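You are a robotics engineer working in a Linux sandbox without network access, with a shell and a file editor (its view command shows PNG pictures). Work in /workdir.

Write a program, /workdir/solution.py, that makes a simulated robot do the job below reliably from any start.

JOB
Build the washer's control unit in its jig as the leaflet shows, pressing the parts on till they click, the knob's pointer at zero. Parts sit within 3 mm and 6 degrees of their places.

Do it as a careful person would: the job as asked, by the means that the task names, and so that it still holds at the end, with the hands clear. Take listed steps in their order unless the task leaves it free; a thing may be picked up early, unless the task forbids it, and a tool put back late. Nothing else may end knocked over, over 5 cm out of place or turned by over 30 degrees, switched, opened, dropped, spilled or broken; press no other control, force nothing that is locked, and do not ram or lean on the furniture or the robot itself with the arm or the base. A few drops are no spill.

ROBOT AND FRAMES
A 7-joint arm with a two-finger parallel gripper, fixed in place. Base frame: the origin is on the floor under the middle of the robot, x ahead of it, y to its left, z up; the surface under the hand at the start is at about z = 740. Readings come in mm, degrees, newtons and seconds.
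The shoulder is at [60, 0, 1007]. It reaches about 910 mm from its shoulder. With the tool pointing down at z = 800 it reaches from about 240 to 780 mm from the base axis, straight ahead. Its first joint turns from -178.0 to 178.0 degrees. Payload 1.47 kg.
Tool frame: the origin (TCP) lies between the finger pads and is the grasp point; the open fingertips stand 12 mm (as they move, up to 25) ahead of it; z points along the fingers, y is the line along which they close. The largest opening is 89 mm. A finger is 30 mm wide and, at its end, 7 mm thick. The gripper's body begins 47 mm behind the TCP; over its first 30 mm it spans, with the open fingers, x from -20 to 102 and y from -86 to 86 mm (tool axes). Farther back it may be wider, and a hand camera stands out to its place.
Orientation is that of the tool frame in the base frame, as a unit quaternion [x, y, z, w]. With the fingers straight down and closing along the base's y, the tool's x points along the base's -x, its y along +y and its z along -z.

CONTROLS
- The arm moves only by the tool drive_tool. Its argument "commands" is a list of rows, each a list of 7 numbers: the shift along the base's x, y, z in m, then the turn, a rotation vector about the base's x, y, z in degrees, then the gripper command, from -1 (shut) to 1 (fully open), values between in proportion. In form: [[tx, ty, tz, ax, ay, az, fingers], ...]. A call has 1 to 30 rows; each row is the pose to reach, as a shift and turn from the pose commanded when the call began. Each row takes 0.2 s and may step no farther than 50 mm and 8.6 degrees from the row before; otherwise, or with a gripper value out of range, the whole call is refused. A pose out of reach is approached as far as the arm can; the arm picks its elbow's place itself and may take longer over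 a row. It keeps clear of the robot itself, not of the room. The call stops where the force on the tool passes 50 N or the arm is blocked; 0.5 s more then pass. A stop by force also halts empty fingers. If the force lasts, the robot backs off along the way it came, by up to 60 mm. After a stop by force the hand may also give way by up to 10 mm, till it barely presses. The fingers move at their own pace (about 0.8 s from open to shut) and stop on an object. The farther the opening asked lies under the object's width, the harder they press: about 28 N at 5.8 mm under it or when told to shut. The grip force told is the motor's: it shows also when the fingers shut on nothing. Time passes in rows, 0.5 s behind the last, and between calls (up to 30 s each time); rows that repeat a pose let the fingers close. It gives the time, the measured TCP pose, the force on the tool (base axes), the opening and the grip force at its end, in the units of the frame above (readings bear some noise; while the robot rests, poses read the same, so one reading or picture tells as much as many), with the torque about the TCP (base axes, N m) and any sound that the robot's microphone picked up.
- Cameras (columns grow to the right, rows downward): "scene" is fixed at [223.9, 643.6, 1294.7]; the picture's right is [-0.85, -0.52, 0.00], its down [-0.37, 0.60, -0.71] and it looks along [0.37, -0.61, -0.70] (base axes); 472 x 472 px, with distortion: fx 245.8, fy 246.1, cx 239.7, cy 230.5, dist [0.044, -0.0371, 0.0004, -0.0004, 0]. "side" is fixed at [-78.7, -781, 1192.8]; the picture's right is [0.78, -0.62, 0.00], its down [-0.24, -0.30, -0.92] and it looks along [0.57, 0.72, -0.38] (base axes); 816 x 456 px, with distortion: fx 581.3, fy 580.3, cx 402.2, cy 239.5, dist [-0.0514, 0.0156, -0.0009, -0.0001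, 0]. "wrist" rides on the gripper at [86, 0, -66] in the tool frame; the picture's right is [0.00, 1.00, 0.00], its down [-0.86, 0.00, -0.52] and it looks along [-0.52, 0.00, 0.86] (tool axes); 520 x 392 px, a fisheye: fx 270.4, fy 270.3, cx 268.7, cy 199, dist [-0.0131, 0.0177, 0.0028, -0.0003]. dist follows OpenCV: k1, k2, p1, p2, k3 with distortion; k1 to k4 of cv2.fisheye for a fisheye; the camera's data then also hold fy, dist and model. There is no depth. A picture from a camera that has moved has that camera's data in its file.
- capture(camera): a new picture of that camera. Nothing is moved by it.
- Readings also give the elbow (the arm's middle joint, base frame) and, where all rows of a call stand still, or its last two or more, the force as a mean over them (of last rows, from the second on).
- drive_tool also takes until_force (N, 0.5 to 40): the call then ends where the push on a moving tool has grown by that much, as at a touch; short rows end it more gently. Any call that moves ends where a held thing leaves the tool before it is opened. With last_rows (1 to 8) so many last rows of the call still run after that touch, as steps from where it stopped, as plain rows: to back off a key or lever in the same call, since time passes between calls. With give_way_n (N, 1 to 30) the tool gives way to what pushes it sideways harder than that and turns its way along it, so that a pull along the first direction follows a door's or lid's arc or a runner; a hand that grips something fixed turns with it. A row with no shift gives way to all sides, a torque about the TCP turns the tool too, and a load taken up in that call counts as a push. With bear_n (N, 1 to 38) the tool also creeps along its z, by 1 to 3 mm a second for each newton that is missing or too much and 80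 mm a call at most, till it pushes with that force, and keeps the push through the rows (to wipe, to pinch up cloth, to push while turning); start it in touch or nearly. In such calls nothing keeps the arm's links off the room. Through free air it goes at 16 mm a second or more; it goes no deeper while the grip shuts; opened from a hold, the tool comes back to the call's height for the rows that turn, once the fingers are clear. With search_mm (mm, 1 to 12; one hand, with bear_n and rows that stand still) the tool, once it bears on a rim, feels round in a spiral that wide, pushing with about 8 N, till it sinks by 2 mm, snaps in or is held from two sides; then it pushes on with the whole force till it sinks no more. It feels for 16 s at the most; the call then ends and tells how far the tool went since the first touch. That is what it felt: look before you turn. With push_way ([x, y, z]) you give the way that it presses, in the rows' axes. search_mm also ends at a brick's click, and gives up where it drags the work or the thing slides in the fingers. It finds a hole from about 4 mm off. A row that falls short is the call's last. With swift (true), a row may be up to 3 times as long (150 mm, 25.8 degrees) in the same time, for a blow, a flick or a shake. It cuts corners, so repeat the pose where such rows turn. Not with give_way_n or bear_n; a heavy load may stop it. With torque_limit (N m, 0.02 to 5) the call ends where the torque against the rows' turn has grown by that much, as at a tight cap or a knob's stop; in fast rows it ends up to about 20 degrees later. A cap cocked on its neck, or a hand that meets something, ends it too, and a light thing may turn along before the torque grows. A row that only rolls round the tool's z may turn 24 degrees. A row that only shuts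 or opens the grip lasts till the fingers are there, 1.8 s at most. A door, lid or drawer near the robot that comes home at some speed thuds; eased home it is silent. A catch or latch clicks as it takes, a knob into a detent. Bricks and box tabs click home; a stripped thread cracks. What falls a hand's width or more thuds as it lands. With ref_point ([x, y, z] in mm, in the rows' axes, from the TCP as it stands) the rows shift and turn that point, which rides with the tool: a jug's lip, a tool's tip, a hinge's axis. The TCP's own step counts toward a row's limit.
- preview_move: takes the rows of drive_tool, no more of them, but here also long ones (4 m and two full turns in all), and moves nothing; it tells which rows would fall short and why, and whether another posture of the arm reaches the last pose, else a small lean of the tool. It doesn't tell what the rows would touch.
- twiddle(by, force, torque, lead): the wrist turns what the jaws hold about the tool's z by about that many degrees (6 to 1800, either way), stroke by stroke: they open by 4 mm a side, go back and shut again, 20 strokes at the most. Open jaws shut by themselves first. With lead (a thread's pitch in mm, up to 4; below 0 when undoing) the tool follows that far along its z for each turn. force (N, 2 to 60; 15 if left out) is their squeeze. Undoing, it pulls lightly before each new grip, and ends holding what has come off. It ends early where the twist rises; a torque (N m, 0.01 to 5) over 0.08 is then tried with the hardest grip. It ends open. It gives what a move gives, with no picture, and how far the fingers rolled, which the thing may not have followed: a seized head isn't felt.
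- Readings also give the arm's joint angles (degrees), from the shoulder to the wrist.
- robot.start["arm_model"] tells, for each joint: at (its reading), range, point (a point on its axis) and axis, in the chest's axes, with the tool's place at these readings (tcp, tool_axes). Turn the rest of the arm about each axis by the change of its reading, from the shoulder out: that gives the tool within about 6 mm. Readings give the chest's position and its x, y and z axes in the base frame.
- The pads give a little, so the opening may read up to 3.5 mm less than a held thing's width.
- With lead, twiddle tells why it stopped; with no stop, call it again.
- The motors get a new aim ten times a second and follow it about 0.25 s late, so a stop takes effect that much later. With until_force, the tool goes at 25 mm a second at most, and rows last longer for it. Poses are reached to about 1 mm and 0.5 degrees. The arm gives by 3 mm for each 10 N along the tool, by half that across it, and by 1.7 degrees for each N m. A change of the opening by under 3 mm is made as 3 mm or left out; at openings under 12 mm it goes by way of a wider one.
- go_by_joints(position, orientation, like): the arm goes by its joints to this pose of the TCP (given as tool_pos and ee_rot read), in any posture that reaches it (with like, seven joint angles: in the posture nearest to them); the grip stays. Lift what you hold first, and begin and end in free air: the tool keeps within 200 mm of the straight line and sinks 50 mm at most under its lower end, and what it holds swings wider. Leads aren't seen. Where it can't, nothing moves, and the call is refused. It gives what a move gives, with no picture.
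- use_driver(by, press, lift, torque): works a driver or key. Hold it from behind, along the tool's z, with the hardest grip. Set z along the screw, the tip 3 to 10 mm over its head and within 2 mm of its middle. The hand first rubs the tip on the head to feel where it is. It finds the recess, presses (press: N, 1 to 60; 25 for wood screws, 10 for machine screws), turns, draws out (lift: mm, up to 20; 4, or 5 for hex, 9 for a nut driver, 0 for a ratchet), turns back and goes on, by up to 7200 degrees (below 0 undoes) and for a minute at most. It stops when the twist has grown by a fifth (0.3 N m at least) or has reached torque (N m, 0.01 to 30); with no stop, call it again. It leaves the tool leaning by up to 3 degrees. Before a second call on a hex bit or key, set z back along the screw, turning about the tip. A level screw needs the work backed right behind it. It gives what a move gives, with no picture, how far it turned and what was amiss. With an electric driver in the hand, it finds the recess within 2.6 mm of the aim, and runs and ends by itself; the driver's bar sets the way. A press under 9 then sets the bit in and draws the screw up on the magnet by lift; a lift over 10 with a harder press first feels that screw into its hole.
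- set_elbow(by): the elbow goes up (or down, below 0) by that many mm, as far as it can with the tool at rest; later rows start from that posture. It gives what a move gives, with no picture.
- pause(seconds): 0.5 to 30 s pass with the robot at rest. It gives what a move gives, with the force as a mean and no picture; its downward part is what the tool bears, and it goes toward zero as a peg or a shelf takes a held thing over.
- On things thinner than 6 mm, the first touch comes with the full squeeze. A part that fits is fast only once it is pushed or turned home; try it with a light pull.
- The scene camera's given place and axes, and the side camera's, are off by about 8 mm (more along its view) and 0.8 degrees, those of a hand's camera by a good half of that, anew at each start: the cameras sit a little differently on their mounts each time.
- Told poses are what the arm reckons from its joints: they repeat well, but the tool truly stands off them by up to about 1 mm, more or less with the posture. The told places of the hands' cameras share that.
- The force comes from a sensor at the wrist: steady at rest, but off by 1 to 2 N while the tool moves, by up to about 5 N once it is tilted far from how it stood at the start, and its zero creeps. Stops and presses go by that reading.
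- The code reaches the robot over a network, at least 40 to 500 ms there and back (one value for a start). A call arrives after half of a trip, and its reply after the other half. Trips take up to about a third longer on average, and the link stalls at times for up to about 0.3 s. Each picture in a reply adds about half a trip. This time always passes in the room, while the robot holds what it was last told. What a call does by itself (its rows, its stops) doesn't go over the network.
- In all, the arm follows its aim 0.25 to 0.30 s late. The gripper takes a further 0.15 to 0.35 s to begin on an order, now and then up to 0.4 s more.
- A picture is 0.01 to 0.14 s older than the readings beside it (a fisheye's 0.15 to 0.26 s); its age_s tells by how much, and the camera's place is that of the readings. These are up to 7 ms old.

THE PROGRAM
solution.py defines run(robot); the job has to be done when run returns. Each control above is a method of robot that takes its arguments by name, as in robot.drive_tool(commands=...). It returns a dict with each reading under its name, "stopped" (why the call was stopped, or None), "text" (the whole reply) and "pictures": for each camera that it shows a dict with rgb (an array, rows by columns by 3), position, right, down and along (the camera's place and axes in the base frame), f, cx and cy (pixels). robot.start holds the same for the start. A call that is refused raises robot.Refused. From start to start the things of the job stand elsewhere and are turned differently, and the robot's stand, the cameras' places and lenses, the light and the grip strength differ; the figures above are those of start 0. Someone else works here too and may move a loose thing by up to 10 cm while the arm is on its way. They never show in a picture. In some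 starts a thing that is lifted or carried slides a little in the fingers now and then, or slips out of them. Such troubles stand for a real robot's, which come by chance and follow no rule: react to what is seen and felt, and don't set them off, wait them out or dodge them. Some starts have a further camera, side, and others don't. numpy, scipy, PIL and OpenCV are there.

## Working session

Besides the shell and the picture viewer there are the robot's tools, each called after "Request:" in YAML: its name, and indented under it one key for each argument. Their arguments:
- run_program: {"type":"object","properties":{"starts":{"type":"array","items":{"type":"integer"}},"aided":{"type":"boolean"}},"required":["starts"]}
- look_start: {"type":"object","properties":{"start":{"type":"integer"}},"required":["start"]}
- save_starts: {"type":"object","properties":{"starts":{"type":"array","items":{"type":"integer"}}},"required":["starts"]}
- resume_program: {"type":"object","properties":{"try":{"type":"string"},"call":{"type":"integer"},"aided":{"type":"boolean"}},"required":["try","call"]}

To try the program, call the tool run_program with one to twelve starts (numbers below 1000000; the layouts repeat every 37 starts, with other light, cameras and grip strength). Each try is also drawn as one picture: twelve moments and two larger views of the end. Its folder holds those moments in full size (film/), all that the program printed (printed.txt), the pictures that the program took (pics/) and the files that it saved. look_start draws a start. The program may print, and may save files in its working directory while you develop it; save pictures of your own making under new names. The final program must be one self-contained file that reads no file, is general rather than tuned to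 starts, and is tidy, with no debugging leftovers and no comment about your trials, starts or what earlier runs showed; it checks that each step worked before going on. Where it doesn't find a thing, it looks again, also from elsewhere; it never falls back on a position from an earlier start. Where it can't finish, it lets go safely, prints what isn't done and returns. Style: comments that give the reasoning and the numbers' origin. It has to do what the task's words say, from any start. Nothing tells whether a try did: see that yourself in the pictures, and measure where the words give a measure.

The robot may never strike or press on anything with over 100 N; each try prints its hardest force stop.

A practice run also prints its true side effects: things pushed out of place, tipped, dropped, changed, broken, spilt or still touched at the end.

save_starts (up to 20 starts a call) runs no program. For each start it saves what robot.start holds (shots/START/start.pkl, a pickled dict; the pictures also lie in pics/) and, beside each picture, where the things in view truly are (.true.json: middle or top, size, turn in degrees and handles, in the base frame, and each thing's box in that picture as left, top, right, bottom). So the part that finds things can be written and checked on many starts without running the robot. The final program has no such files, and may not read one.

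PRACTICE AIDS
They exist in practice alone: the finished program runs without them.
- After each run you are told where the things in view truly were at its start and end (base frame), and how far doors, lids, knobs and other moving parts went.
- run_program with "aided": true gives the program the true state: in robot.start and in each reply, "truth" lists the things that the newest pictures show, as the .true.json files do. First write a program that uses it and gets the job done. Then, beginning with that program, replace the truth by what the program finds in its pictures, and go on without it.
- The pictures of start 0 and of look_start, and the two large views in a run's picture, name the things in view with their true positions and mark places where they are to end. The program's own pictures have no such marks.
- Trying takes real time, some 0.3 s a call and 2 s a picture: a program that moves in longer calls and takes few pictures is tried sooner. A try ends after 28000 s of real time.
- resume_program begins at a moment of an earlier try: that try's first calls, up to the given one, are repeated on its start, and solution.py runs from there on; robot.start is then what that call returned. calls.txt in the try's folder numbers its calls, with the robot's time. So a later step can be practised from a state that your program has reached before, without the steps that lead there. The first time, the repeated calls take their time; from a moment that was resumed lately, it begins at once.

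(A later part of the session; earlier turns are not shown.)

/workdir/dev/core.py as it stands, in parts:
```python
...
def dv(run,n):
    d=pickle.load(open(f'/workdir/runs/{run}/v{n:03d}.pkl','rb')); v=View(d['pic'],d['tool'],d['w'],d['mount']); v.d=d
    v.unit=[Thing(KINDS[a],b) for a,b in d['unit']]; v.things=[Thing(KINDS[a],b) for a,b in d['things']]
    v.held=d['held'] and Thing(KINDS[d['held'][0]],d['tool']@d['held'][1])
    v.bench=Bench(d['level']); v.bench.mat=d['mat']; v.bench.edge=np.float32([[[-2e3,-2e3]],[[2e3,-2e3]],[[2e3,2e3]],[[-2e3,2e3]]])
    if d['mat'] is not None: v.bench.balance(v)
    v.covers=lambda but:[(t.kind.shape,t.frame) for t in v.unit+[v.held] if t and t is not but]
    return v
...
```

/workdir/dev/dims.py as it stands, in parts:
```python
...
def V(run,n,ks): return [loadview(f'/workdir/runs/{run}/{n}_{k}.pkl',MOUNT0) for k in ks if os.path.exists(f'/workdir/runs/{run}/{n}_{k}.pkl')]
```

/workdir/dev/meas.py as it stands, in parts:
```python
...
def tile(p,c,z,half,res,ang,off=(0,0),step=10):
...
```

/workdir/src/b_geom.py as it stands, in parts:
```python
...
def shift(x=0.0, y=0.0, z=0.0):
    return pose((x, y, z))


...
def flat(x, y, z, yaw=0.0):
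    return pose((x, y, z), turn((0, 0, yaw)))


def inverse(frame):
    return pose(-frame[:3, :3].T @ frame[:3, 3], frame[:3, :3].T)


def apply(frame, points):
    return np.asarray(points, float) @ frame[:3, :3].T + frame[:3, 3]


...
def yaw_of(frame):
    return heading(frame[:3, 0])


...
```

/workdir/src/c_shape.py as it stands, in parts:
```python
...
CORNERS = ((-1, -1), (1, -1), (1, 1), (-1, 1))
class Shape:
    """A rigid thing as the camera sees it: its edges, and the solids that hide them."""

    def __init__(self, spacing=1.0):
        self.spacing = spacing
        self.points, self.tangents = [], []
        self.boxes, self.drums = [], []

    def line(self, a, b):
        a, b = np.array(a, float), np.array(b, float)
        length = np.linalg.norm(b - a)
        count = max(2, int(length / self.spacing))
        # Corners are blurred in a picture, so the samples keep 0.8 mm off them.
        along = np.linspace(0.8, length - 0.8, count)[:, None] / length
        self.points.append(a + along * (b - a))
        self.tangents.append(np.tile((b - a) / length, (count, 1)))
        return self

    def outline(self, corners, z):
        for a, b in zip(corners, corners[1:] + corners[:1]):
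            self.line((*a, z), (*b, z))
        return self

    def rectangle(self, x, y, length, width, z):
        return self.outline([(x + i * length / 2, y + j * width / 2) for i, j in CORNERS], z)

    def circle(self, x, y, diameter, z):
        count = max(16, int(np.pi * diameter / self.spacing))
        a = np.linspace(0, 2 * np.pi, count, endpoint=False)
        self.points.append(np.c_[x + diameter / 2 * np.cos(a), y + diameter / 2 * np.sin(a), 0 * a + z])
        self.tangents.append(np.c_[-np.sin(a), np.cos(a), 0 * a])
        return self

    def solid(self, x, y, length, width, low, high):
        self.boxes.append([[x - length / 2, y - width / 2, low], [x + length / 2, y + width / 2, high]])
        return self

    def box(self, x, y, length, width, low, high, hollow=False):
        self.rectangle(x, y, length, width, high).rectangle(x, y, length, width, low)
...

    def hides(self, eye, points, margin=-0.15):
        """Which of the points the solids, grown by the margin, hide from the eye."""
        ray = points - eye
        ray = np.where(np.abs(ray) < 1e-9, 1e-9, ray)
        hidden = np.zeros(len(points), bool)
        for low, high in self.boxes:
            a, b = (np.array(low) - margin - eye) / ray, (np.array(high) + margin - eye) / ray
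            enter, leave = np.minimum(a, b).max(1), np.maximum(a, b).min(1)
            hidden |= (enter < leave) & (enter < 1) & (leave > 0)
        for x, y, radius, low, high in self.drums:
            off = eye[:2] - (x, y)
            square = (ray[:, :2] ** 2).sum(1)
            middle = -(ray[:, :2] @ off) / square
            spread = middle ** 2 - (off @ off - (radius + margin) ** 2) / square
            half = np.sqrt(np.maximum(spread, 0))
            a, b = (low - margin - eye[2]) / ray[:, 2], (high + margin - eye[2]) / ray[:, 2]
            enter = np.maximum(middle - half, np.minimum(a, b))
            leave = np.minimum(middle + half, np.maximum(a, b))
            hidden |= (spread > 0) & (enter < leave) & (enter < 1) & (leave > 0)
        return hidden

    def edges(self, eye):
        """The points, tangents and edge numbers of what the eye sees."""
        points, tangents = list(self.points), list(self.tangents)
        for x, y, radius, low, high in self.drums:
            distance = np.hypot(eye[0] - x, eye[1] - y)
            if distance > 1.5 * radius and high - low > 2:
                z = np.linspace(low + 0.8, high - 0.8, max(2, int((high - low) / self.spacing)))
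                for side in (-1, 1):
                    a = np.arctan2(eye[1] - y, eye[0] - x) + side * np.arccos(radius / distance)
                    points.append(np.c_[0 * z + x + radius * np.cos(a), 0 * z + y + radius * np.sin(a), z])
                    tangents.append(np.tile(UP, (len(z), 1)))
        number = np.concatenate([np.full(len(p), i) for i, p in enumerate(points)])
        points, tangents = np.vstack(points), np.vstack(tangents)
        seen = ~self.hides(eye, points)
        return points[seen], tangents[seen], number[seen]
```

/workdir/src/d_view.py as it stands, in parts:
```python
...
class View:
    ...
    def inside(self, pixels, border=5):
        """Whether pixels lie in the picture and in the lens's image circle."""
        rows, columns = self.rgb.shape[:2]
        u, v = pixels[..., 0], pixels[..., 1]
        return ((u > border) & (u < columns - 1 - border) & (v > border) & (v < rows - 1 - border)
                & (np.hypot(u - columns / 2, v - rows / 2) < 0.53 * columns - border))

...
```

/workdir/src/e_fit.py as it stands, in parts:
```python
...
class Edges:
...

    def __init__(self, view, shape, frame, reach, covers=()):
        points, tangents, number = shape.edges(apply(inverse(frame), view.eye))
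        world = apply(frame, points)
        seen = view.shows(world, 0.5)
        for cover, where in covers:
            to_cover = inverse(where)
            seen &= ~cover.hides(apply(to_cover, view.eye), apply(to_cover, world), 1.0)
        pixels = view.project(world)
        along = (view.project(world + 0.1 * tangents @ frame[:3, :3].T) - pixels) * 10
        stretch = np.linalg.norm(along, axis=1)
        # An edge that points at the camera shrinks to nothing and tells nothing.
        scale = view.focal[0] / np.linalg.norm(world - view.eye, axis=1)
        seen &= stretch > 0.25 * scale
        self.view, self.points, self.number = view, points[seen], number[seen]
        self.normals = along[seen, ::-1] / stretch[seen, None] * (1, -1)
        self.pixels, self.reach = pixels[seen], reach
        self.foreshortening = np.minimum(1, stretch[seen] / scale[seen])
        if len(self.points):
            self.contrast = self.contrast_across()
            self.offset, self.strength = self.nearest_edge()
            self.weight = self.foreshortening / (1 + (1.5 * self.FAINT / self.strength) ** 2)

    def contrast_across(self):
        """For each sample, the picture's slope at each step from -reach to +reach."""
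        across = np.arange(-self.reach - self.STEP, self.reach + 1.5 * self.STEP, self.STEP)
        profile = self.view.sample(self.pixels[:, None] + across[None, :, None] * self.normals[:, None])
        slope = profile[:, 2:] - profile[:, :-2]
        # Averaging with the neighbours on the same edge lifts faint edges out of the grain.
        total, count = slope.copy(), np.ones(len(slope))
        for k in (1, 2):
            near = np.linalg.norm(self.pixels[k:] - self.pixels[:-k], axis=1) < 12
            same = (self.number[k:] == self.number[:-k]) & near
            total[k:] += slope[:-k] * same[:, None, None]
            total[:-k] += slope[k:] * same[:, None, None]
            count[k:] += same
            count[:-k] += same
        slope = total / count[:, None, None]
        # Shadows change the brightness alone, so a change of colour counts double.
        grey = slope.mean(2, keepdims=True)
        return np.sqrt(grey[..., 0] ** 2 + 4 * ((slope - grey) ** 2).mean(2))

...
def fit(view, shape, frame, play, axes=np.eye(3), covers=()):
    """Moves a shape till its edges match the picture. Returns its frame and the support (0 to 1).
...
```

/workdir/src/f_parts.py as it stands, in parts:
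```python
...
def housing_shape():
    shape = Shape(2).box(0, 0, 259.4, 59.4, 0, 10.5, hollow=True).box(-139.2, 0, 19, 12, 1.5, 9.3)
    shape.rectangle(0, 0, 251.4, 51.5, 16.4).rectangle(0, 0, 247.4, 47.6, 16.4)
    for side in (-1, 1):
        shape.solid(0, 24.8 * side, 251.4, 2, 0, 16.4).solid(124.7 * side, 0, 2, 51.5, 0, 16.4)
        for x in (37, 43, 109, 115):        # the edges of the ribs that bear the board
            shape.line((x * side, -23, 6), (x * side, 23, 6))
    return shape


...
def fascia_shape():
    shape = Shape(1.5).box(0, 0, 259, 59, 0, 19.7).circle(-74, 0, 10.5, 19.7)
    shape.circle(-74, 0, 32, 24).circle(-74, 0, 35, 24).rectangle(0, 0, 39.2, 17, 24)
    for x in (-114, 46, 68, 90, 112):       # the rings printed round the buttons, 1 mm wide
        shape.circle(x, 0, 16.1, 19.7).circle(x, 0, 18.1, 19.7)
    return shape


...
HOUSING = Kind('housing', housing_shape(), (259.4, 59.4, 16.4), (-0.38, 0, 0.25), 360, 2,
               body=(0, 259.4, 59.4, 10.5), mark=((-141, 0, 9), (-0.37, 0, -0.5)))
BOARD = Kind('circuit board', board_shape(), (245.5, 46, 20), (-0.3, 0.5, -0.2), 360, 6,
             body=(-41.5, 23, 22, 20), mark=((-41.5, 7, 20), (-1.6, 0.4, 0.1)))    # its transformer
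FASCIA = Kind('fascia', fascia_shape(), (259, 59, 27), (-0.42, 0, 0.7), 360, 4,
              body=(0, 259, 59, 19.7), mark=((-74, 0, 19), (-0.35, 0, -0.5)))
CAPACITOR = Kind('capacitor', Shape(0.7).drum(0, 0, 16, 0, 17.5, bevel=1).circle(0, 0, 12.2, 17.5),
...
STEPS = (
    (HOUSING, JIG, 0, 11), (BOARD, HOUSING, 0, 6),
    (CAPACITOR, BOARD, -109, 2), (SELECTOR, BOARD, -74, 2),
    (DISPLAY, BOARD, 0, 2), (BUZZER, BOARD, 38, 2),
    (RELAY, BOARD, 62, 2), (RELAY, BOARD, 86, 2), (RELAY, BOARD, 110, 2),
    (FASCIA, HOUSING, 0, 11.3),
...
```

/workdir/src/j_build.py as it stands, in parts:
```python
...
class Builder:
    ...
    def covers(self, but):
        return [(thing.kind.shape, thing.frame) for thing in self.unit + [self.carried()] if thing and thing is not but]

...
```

View /workdir/tmp/a.png

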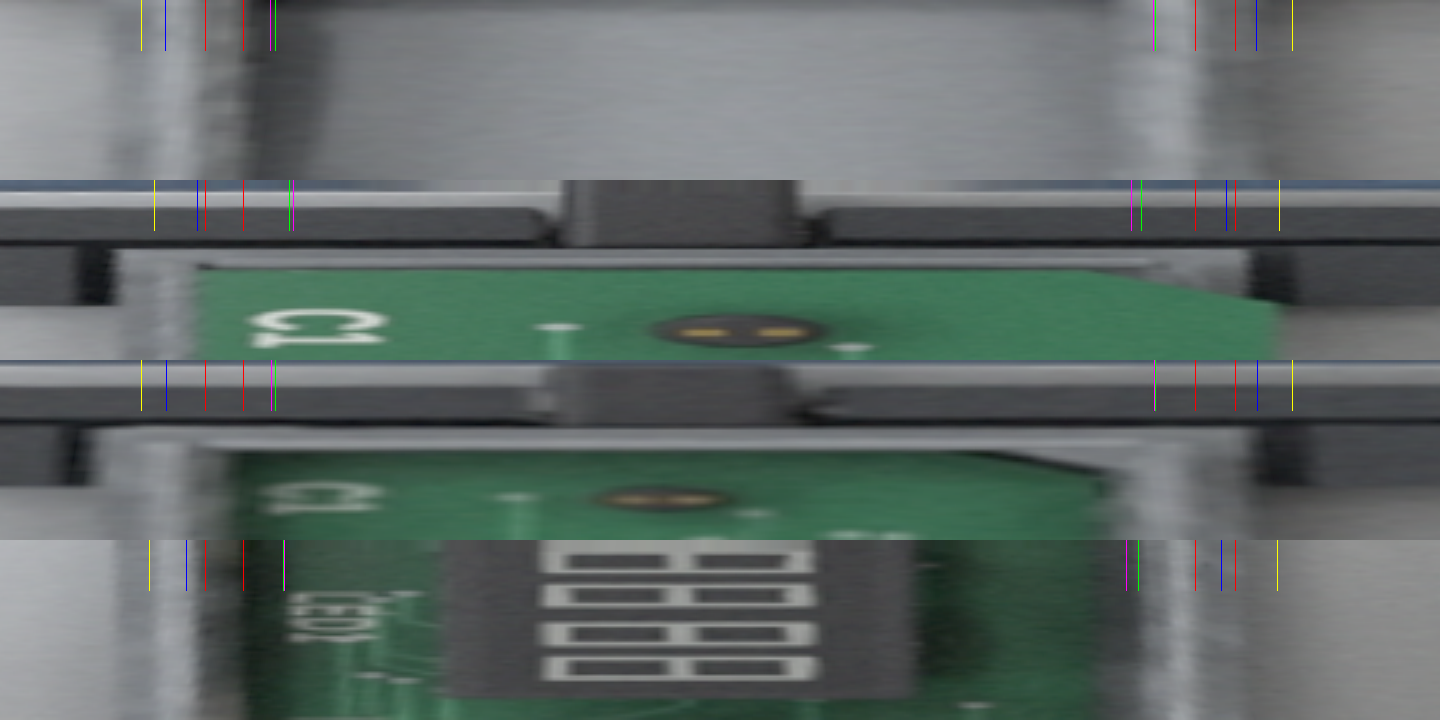

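```bash
cd /workdir && python3 - <<'EOF'
s=open('src/c_shape.py').read()
a=s.index("    def __init__"); b=s.index("    def solid(")
s=s[:a]+'''    def __init__(self, spacing=1.0):
        self.spacing = spacing
        self.points, self.tangents, self.brighter = [], [], []
        self.boxes, self.drums = [], []

    def edge(self, points, tangents, brighter=0):
        """brighter is 1 if, seen from above, the edge's left side is the brighter one; -1: the right; 0: either."""
        self.points.append(points)
        self.tangents.append(tangents)
        self.brighter.append(brighter)
        return self

    def line(self, a, b, brighter=0):
        a, b = np.array(a, float), np.array(b, float)
        length = np.linalg.norm(b - a)
        count = max(2, int(length / self.spacing))
        # Corners are blurred in a picture, so the samples keep 0.8 mm off them.
        along = np.linspace(0.8, length - 0.8, count)[:, None] / length
        return self.edge(a + along * (b - a), np.tile((b - a) / length, (count, 1)), brighter)

    def outline(self, corners, z, brighter=0):
        for a, b in zip(corners, corners[1:] + corners[:1]):
            self.line((*a, z), (*b, z), brighter)
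        return self

    def rectangle(self, x, y, length, width, z, brighter=0):
        """Like a circle, it runs anticlockwise: its left side is its inside."""
        return self.outline([(x + i * length / 2, y + j * width / 2) for i, j in CORNERS], z, brighter)

    def circle(self, x, y, diameter, z, brighter=0):
        a = np.linspace(0, 2 * np.pi, max(16, int(np.pi * diameter / self.spacing)), endpoint=False)
        return self.edge(np.c_[x + diameter / 2 * np.cos(a), y + diameter / 2 * np.sin(a), 0 * a + z],
                         np.c_[-np.sin(a), np.cos(a), 0 * a], brighter)

'''+s[b:]
s=s.replace('''    def hides(self''','''    def joined(self, other, x, z):
        """A new shape: this one with the other set on it."""
        both, offset = Shape(self.spacing), np.array([x, 0, z])
        both.points = self.points + [points + offset for points in other.points]
        both.tangents, both.brighter = self.tangents + other.tangents, self.brighter + other.brighter
        both.boxes = self.boxes + [np.array(box) + offset for box in other.boxes]
        both.drums = self.drums + [np.array(drum) + (x, 0, 0, z, z) for drum in other.drums]
        return both

    def hides(self''')
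s=s.replace('"""The points, tangents and edge numbers of what the eye sees."""','"""The points, tangents, edge numbers and brighter sides of what the eye sees."""')
s=s.replace('''        points, tangents = np.vstack(points), np.vstack(tangents)
        seen = ~self.hides(eye, points)
        return points[seen], tangents[seen], number[seen]''','''        brighter = np.r_[self.brighter, np.zeros(len(points))][number]
        points, tangents = np.vstack(points), np.vstack(tangents)
        seen = ~self.hides(eye, points)
        return points[seen], tangents[seen], number[seen], brighter[seen]''')
open('src/c_shape.py','w').write(s)
s=open('src/e_fit.py').read()
s=s.replace("points, tangents, number = shape.edges","points, tangents, number, brighter = shape.edges")
s=s.replace("self.view, self.points, self.number = view, points[seen], number[seen]","self.view, self.points, self.number, self.brighter = view, points[seen], number[seen], brighter[seen]")
s=s.replace("        return np.sqrt(grey[..., 0] ** 2 + 4 * ((slope - grey) ** 2).mean(2))","""        size = np.sqrt(grey[..., 0] ** 2 + 4 * ((slope - grey) ** 2).mean(2))
        return size * (grey[..., 0] * self.brighter[:, None] >= 0)""")
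s=s.replace("apply(to_cover, world), 1.0)","apply(to_cover, world), 0.5)")
open('src/e_fit.py','w').write(s)
s=open('src/f_parts.py').read()
s=s.replace("    shape.rectangle(0, 0, 251.4, 51.5, 16.4).rectangle(0, 0, 247.4, 47.6, 16.4)\n","    # The top of the lip catches more light than what lies on either side of it.\n    shape.rectangle(0, 0, 251.4, 51.5, 16.4, 1).rectangle(0, 0, 247.4, 47.6, 16.4, -1)\n")
s=s.replace("shape.circle(x, 0, 16.1, 19.7).circle(x, 0, 18.1, 19.7)","shape.circle(x, 0, 16.1, 19.7, 1).circle(x, 0, 18.1, 19.7, -1)")
s=s.replace(".circle(-74, 0, 10.5, 19.7)",".circle(-74, 0, 10.5, 19.7, -1)").replace("rectangle(0, 0, 39.2, 17, 24)","rectangle(0, 0, 39.2, 17, 24, -1)").replace("circle(-74, 0, 32, 24).circle(-74, 0, 35, 24)","circle(-74, 0, 32, 24, -1).circle(-74, 0, 35, 24, 1)")
s=s.replace("mark=((-74, 0, 19), (-0.35, 0, -0.5))","mark=((-74, 0, 19), (-0.35, 0, -0.8))")
open('src/f_parts.py','w').write(s)
EOF
cd dev; python3 - <<'EOF'
from dims import *
for sgn in (1,-1):
  for kind in (HOUSING,FASCIA): kind.shape.brighter=[sgn*b for b in kind.shape.brighter]
  print('sign',sgn)
  for n,kind,f0 in (('hou',HOUSING,flat(370.5,373.15,740,-80.93)),('fas',FASCIA,flat(520.65,348.7,740,-77.57))):
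    out=[]
    for v in V('006_start0',n,range(11)):
        f,q=fit(v,kind.shape,f0,(6,6,0,0,0,3),f0[:3,:3]); d=inverse(f0)@f; out.append([*d[:2,3],q])
    print(np.array(out).T)
  j=dv('013_start0',18).unit[0].frame@shift(z=11); o=[]
  for n in (18,20,21,23,27,29,32,34,36,38):
    v=dv('013_start0',n); h=v.unit[1]; f,q=fit(v,HOUSING.shape,j,(2.5,2.5,0,0,0,.8),j[:3,:3],v.covers(h)); d=inverse(j)@f; r=[*d[:2,3],yaw_of(d),q]
    if len(v.unit)>2:
        b=v.unit[2]; sh=BOARD.shape
        for t,st in zip(v.unit[3:],STEPS[2:]): sh=sh.joined(t.kind.shape,st[2],st[3])
        f,q=fit(v,sh,j@shift(z=6),(2.5,2.5,0,0,0,.8),j[:3,:3],[(t.kind.shape,t.frame) for t in v.unit[:2]+[v.held] if t]); d=inverse(j)@f; r+=[*d[:2,3],yaw_of(d),q]
    else: r+=[0]*4
    o.append(r)
  print(np.array(o).T)
EOF
```

```text
sign 1
[[ 0.15 -0.09  0.08 -0.17 -0.06 -0.1  -0.2  -0.02 -0.02 -0.11  0.1 ]
 [-0.1   0.04 -0.23  0.33  0.18 -0.08 -0.22 -0.45 -0.11 -0.14  0.05]
 [ 0.74  0.74  0.8   0.72  0.78  0.8   0.76  0.69  0.71  0.7   0.69]]
[[ 0.28  0.28  0.38  0.23 -0.28 -0.01 -0.07  0.15  0.55 -0.04 -0.01]
 [-0.07 -0.12 -0.07  0.18  0.31 -0.17 -0.42 -0.11  0.09  0.21  0.3 ]
 [ 0.79  0.74  0.69  0.67  0.79  0.8   0.93  0.95  0.88  0.77  0.71]]
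[[-0.08 -0.72 -0.15 -0.18  0.45 -0.76  0.91 -0.12 -0.    0.11]
 [-0.69 -1.   -0.73 -1.29 -1.28 -1.17 -1.44 -1.17 -0.98 -1.02]
 [-0.01 -0.15  0.15 -0.2  -0.34 -0.05  0.   -0.03  0.03  0.02]
 [ 0.65  0.51  0.58  0.68  0.64  0.56  0.53  0.61  0.59  0.64]
 [ 0.    0.   -0.26  0.21  1.38  0.97  1.01  0.8   0.89  1.08]
 [ 0.    0.   -0.99 -1.06 -1.2  -1.16 -1.4  -1.27 -0.98 -1.11]
 [ 0.    0.    0.01  0.05  0.11  0.01  0.07  0.05  0.06  0.09]
 [ 0.    0.    0.83  0.78  0.81  0.82  0.82  0.82  0.8   0.78]]
sign -1
[[ 0.18 -0.04  0.08 -0.15 -0.08 -0.11 -0.15  0.03  0.02 -0.09  0.13]
 [ 4.    4.04  3.87  2.45  2.25  1.88  1.77  4.22  4.45  4.31  4.53]
 [ 0.45  0.43  0.41  0.47  0.56  0.53  0.54  0.49  0.53  0.51  0.51]]
[[ 1.59  1.81  2.44  0.37 -2.79  1.37  1.25 -1.1  -0.67 -1.75 -1.95]
 [ 0.02 -0.09 -0.06  0.13  0.31 -0.14 -0.39 -0.09  0.13  0.23  0.33]
 [ 0.48  0.47  0.52  0.42  0.53  0.55  0.58  0.45  0.51  0.5   0.45]]
[[-0.1   0.21  2.09 -1.53  2.19  2.27  2.96  2.32  0.09  1.08]
 [ 1.58 -0.32  1.8   1.21  1.08  3.52  3.2   3.11  3.26  3.58]
 [-0.08 -0.09  0.35  0.07 -0.39  0.03 -0.05  0.11  0.32 -0.03]
 [ 0.51  0.46  0.43  0.44  0.43  0.56  0.53  0.44  0.48  0.61]
 [ 0.    0.   -0.26  0.21  1.38  0.97  1.01  0.8   0.89  1.08]
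 [ 0.    0.   -0.99 -1.06 -1.2  -1.16 -1.4  -1.27 -0.98 -1.11]
 [ 0.    0.    0.01  0.05  0.11  0.01  0.07  0.05  0.06  0.09]
 [ 0.    0.    0.83  0.78  0.81  0.82  0.82  0.82  0.8   0.78]]
```

```bash
cd /workdir && ls -la . src dev runs && wc -l src/*.py
```

```text
.:
total 116
drwxr-xr-x 10 agent agent  4096 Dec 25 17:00 .
drwxr-xr-x 22 root  root   4096 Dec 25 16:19 ..
drwxr-xr-x  2 agent agent  4096 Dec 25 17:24 __pycache__
drwxr-xr-x  2 agent agent  4096 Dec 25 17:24 dev
drwxr-xr-x  2 agent agent  4096 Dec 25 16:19 pics
drwxr-xr-x 21 agent agent  4096 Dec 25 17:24 runs
drwxr-xr-x 29 agent agent  4096 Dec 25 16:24 shots
-rw-r--r--  1 agent agent 70250 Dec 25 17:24 solution.py
drwxr-xr-x  2 agent agent  4096 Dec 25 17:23 src
drwxr-xr-x  3 agent agent  4096 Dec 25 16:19 start0
drwxr-xr-x  2 agent agent  4096 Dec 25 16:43 tmp

dev:
total 76
drwxr-xr-x  2 agent agent 4096 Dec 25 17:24 .
drwxr-xr-x 10 agent agent 4096 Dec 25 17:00 ..
-rw-r--r--  1 agent agent 3884 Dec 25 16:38 ba.py
-rw-r--r--  1 agent agent  578 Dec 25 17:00 collect.py
-rw-r--r--  1 agent agent 2914 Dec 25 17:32 core.py
-rw-r--r--  1 agent agent 2608 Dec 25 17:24 debug.py
-rw-r--r--  1 agent agent 2605 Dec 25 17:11 dims.py
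-rw-r--r--  1 agent agent  368 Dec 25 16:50 exp.py
-rw-r--r--  1 agent agent 1145 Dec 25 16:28 kin0.py
-rw-r--r--  1 agent agent 2058 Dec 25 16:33 lib0.py
-rw-r--r--  1 agent agent 2163 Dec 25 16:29 lib1.py
-rw-r--r--  1 agent agent 1837 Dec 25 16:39 meas.py
-rwxr-xr-x  1 agent agent  177 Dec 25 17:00 mk.sh
-rw-r--r--  1 agent agent  600 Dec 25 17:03 mos.py
-rw-r--r--  1 agent agent 1997 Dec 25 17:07 seg.py
-rw-r--r--  1 agent agent 1872 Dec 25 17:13 t_bench.py
-rw-r--r--  1 agent agent 1240 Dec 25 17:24 t_cover.py
-rw-r--r--  1 agent agent 1480 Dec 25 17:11 t_fit.py
-rw-r--r--  1 agent agent 1627 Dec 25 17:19 t_plan.py

runs:
total 84
drwxr-xr-x 21 agent agent 4096 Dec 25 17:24 .
drwxr-xr-x 10 agent agent 4096 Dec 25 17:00 ..
drwxr-xr-x  3 agent agent 4096 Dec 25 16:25 003_start2
drwxr-xr-x  4 agent agent 4096 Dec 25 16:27 004_start0
drwxr-xr-x  4 agent agent 4096 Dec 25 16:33 005_start0
drwxr-xr-x  4 agent agent 4096 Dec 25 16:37 006_start0
drwxr-xr-x  4 agent agent 4096 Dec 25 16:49 007_start0
drwxr-xr-x  3 agent agent 4096 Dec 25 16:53 008_start0
drwxr-xr-x  3 agent agent 4096 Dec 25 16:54 009_start0
drwxr-xr-x  3 agent agent 4096 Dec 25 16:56 010_start0
drwxr-xr-x  4 agent agent 4096 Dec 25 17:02 011_start0
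drwxr-xr-x  4 agent agent 4096 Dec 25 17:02 011_start1
drwxr-xr-x  4 agent agent 4096 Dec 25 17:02 011_start2
drwxr-xr-x  4 agent agent 4096 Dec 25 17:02 011_start3
drwxr-xr-x  4 agent agent 4096 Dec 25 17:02 011_start4
drwxr-xr-x  4 agent agent 4096 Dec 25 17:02 011_start5
drwxr-xr-x  4 agent agent 4096 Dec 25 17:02 011_start6
drwxr-xr-x  4 agent agent 4096 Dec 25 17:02 011_start7
drwxr-xr-x  4 agent agent 4096 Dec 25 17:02 011_start8
drwxr-xr-x  4 agent agent 4096 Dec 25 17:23 012_start0
drwxr-xr-x  4 agent agent 4096 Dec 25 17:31 013_start0

src:
total 92
drwxr-xr-x  2 agent agent  4096 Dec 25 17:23 .
drwxr-xr-x 10 agent agent  4096 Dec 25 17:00 ..
-rw-r--r--  1 agent agent   141 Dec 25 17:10 a_head.py
-rw-r--r--  1 agent agent  1736 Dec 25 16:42 b_geom.py
-rw-r--r--  1 agent agent  5895 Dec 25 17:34 c_shape.py
-rw-r--r--  1 agent agent  3961 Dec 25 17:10 d_view.py
-rw-r--r--  1 agent agent  8041 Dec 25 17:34 e_fit.py
-rw-r--r--  1 agent agent  6344 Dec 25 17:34 f_parts.py
-rw-r--r--  1 agent agent 10928 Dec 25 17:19 g_bench.py
-rw-r--r--  1 agent agent  6388 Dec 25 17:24 h_kin.py
-rw-r--r--  1 agent agent 11615 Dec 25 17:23 i_plan.py
-rw-r--r--  1 agent agent 13844 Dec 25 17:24 j_build.py
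    7 src/a_head.py
   74 src/b_geom.py
  114 src/c_shape.py
   84 src/d_view.py
  150 src/e_fit.py
  121 src/f_parts.py
  212 src/g_bench.py
  145 src/h_kin.py
  213 src/i_plan.py
  301 src/j_build.py
 1421 total
```

```bash
cd /workdir && cat src/a_head.py src/b_geom.py src/c_shape.py src/d_view.py
```

```text
from dataclasses import dataclass
from itertools import product

import cv2
import numpy as np
from scipy.spatial.transform import Rotation


# ---------------------------------------------------------------- geometry
# Poses are 4 x 4 matrices, lengths are in mm and angles in degrees.

UP = np.array([0.0, 0.0, 1.0])


def turn(vector):
    """The rotation matrix of a rotation vector."""
    return cv2.Rodrigues(np.radians(np.array(vector, float)))[0]


def turn_of(matrix):
    """The rotation vector of a rotation matrix."""
    return Rotation.from_matrix(matrix[:3, :3]).as_rotvec(degrees=True)


def pose(position=(0, 0, 0), rotation=None):
    out = np.eye(4)
    out[:3, 3] = position
    if rotation is not None:
        out[:3, :3] = rotation
    return out


def shift(x=0.0, y=0.0, z=0.0):
    return pose((x, y, z))


def spin(x=0.0, y=0.0, z=0.0):
    return pose(rotation=turn((x, y, z)))


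def flat(x, y, z, yaw=0.0):
    return pose((x, y, z), turn((0, 0, yaw)))


def inverse(frame):
    return pose(-frame[:3, :3].T @ frame[:3, 3], frame[:3, :3].T)


def apply(frame, points):
    return np.asarray(points, float) @ frame[:3, :3].T + frame[:3, 3]


def nudged(frame, step):
    """The frame shifted by step[:3] and turned by step[3:], in its own axes."""
    return frame @ pose(step[:3], turn(step[3:6]))


def wrap(angle, period=360.0):
    return (angle + period / 2) % period - period / 2


def heading(vector):
    return float(np.degrees(np.arctan2(vector[1], vector[0])))


def direction(yaw):
    return np.array([np.cos(np.radians(yaw)), np.sin(np.radians(yaw)), 0.0])


def yaw_of(frame):
    return heading(frame[:3, 0])


def angle_between(a, b):
    return float(np.degrees(np.arccos(np.clip(np.dot(a, b), -1, 1))))


def gap(a, b):
    """The distance of two poses, seen from above."""
    return float(np.linalg.norm(a[:2, 3] - b[:2, 3]))


# ---------------------------------------------------------------- shapes

CORNERS = ((-1, -1), (1, -1), (1, 1), (-1, 1))


class Shape:
    """A rigid thing as the camera sees it: its edges, and the solids that hide them."""

    def __init__(self, spacing=1.0):
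        self.spacing = spacing
        self.points, self.tangents, self.brighter = [], [], []
        self.boxes, self.drums = [], []

    def edge(self, points, tangents, brighter=0):
        """brighter is 1 if, seen from above, the edge's left side is the brighter one; -1: the right; 0: either."""
        self.points.append(points)
        self.tangents.append(tangents)
        self.brighter.append(brighter)
        return self

    def line(self, a, b, brighter=0):
        a, b = np.array(a, float), np.array(b, float)
        length = np.linalg.norm(b - a)
        count = max(2, int(length / self.spacing))
        # Corners are blurred in a picture, so the samples keep 0.8 mm off them.
        along = np.linspace(0.8, length - 0.8, count)[:, None] / length
        return self.edge(a + along * (b - a), np.tile((b - a) / length, (count, 1)), brighter)

    def outline(self, corners, z, brighter=0):
        for a, b in zip(corners, corners[1:] + corners[:1]):
            self.line((*a, z), (*b, z), brighter)
        return self

    def rectangle(self, x, y, length, width, z, brighter=0):
        """Like a circle, it runs anticlockwise: its left side is its inside."""
        return self.outline([(x + i * length / 2, y + j * width / 2) for i, j in CORNERS], z, brighter)

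    def circle(self, x, y, diameter, z, brighter=0):
        a = np.linspace(0, 2 * np.pi, max(16, int(np.pi * diameter / self.spacing)), endpoint=False)
        return self.edge(np.c_[x + diameter / 2 * np.cos(a), y + diameter / 2 * np.sin(a), 0 * a + z],
                         np.c_[-np.sin(a), np.cos(a), 0 * a], brighter)

    def solid(self, x, y, length, width, low, high):
        self.boxes.append([[x - length / 2, y - width / 2, low], [x + length / 2, y + width / 2, high]])
        return self

    def box(self, x, y, length, width, low, high, hollow=False):
        self.rectangle(x, y, length, width, high).rectangle(x, y, length, width, low)
        if high - low > 4:
            for i, j in CORNERS:
                corner = (x + i * length / 2, y + j * width / 2)
                self.line((*corner, low), (*corner, high))
        if not hollow:
            return self.solid(x, y, length, width, low, high)
        for side in (-1, 1):
            self.solid(x, y + side * (width / 2 - 2), length, 4, low, high)
            self.solid(x + side * (length / 2 - 2), y, 4, width, low, high)
        return self

    def drum(self, x, y, diameter, low, high, bevel=0.0):
        """An upright cylinder. A bevel shows as the outline of one that is half of it shorter at each end."""
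        low, high = low + bevel / 2, high - bevel / 2
        self.circle(x, y, diameter - bevel / 3, high).circle(x, y, diameter - bevel / 3, low)
        self.drums.append((x, y, diameter / 2 - bevel / 6, low, high))
        return self

    def joined(self, other, x, z):
        """A new shape: this one with the other set on it."""
        both, offset = Shape(self.spacing), np.array([x, 0, z])
        both.points = self.points + [points + offset for points in other.points]
        both.tangents, both.brighter = self.tangents + other.tangents, self.brighter + other.brighter
        both.boxes = self.boxes + [np.array(box) + offset for box in other.boxes]
        both.drums = self.drums + [np.array(drum) + (x, 0, 0, z, z) for drum in other.drums]
        return both

    def hides(self, eye, points, margin=-0.15):
        """Which of the points the solids, grown by the margin, hide from the eye."""
        ray = points - eye
        ray = np.where(np.abs(ray) < 1e-9, 1e-9, ray)
        hidden = np.zeros(len(points), bool)
        for low, high in self.boxes:
            a, b = (np.array(low) - margin - eye) / ray, (np.array(high) + margin - eye) / ray
            enter, leave = np.minimum(a, b).max(1), np.maximum(a, b).min(1)
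            hidden |= (enter < leave) & (enter < 1) & (leave > 0)
        for x, y, radius, low, high in self.drums:
            off = eye[:2] - (x, y)
            square = (ray[:, :2] ** 2).sum(1)
            middle = -(ray[:, :2] @ off) / square
            spread = middle ** 2 - (off @ off - (radius + margin) ** 2) / square
            half = np.sqrt(np.maximum(spread, 0))
            a, b = (low - margin - eye[2]) / ray[:, 2], (high + margin - eye[2]) / ray[:, 2]
            enter = np.maximum(middle - half, np.minimum(a, b))
            leave = np.minimum(middle + half, np.maximum(a, b))
            hidden |= (spread > 0) & (enter < leave) & (enter < 1) & (leave > 0)
        return hidden

    def edges(self, eye):
        """The points, tangents, edge numbers and brighter sides of what the eye sees."""
        points, tangents = list(self.points), list(self.tangents)
        for x, y, radius, low, high in self.drums:
            distance = np.hypot(eye[0] - x, eye[1] - y)
            if distance > 1.5 * radius and high - low > 2:
                z = np.linspace(low + 0.8, high - 0.8, max(2, int((high - low) / self.spacing)))
                for side in (-1, 1):
                    a = np.arctan2(eye[1] - y, eye[0] - x) + side * np.arccos(radius / distance)
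                    points.append(np.c_[0 * z + x + radius * np.cos(a), 0 * z + y + radius * np.sin(a), z])
                    tangents.append(np.tile(UP, (len(z), 1)))
        number = np.concatenate([np.full(len(p), i) for i, p in enumerate(points)])
        brighter = np.r_[self.brighter, np.zeros(len(points))][number]
        points, tangents = np.vstack(points), np.vstack(tangents)
        seen = ~self.hides(eye, points)
        return points[seen], tangents[seen], number[seen], brighter[seen]


# ---------------------------------------------------------------- pictures

# How far the fingertips stand ahead of the TCP at each opening, found by
# touching the bench with them.
TIP_DEPTH = ((0, 8, 18, 31, 44, 58, 71, 89), (24.5, 25.0, 25.3, 24.9, 23.9, 21.7, 18.5, 12.3))


def tip_depth(opening):
    return float(np.interp(opening, *TIP_DEPTH))


def finger_solids(opening):
    """The fingers and their links in the tool frame (30 mm wide, 7 mm thick at the end)."""
    tip, solids = tip_depth(opening), Shape()
    for side in (-1, 1):
        solids.solid(0, side * (opening / 2 + 4), 30, 8, tip - 60, tip)
        solids.solid(0, side * (opening / 2 + 20), 38, 32, -70, tip - 42)
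    return solids.solid(0, 0, 76, 170, -110, -47)


class View:
    """A picture of the wrist camera, with the tool's pose and opening at that time."""

    def __init__(self, picture, tool, opening, mount):
        self.rgb = picture['rgb']
        # The square root evens out the grain between dark and bright parts.
        self.tones = cv2.GaussianBlur(np.sqrt(self.rgb.astype(np.float32) + 6) * 16, (0, 0), 0.6)
        logs = np.log(cv2.GaussianBlur(self.rgb.astype(np.float32), (0, 0), 0.9) + 3)
        # Blueness, greenness and brightness as logarithms: light and exposure only add to them.
        self.tints = logs @ np.float32([[-1, 0, 1], [-0.5, 1, -0.5], [1 / 3, 1 / 3, 1 / 3]]).T
        self.focal = np.array([picture['f'], picture['fy']])
        self.centre = np.array([picture['cx'], picture['cy']])
        self.dist = np.array(picture['dist'], float)
        axes = np.stack([picture[name] for name in ('right', 'down', 'along')], 1)
        self.told = pose(picture['position'], Rotation.from_matrix(axes).as_matrix())
        self.tool, self.opening = tool, opening
        self.fingers = finger_solids(opening)
        self.remount(mount)

    def remount(self, mount):
        """Corrects the told camera pose by the mounting error."""
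        self.camera = self.told @ mount
        self.eye = self.camera[:3, 3]

    def bend(self, angle):
        square = angle ** 2
        return angle * (1 + square * np.polyval(self.dist[::-1], square))

    def project(self, points, camera=None):
        camera = self.camera if camera is None else camera
        local = (points - camera[:3, 3]) @ camera[:3, :3]
        off_axis = np.hypot(local[..., 0], local[..., 1]) + 1e-9
        scale = self.bend(np.minimum(np.arctan2(off_axis, local[..., 2]), 1.5)) / off_axis
        return self.centre + self.focal * local[..., :2] * scale[..., None]

    def rays(self, pixels):
        local = (np.asarray(pixels, float) - self.centre) / self.focal
        bent = np.linalg.norm(local, axis=-1, keepdims=True) + 1e-9
        angle = bent
        for _ in range(6):
            angle = angle + bent - self.bend(angle)
        return np.concatenate([local / bent * np.sin(angle), np.cos(angle)], -1) @ self.camera[:3, :3].T

    def on_level(self, pixels, z):
        rays = self.rays(pixels)
        return self.eye + rays * (z - self.eye[2]) / np.minimum(rays[..., 2:], -1e-3)

    def inside(self, pixels, border=5):
        """Whether pixels lie in the picture and in the lens's image circle."""
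        rows, columns = self.rgb.shape[:2]
        u, v = pixels[..., 0], pixels[..., 1]
        return ((u > border) & (u < columns - 1 - border) & (v > border) & (v < rows - 1 - border)
                & (np.hypot(u - columns / 2, v - rows / 2) < 0.53 * columns - border))

    def shows(self, points, margin=1.5):
        to_tool = inverse(self.tool)
        return self.inside(self.project(points)) & ~self.fingers.hides(
            apply(to_tool, self.eye), apply(to_tool, points), margin)

    def sample(self, pixels, image=None):
        pixels = pixels.astype(np.float32)
        return cv2.remap(self.tones if image is None else image, pixels[..., 0], pixels[..., 1],
                         cv2.INTER_LINEAR, borderMode=cv2.BORDER_REPLICATE)
```

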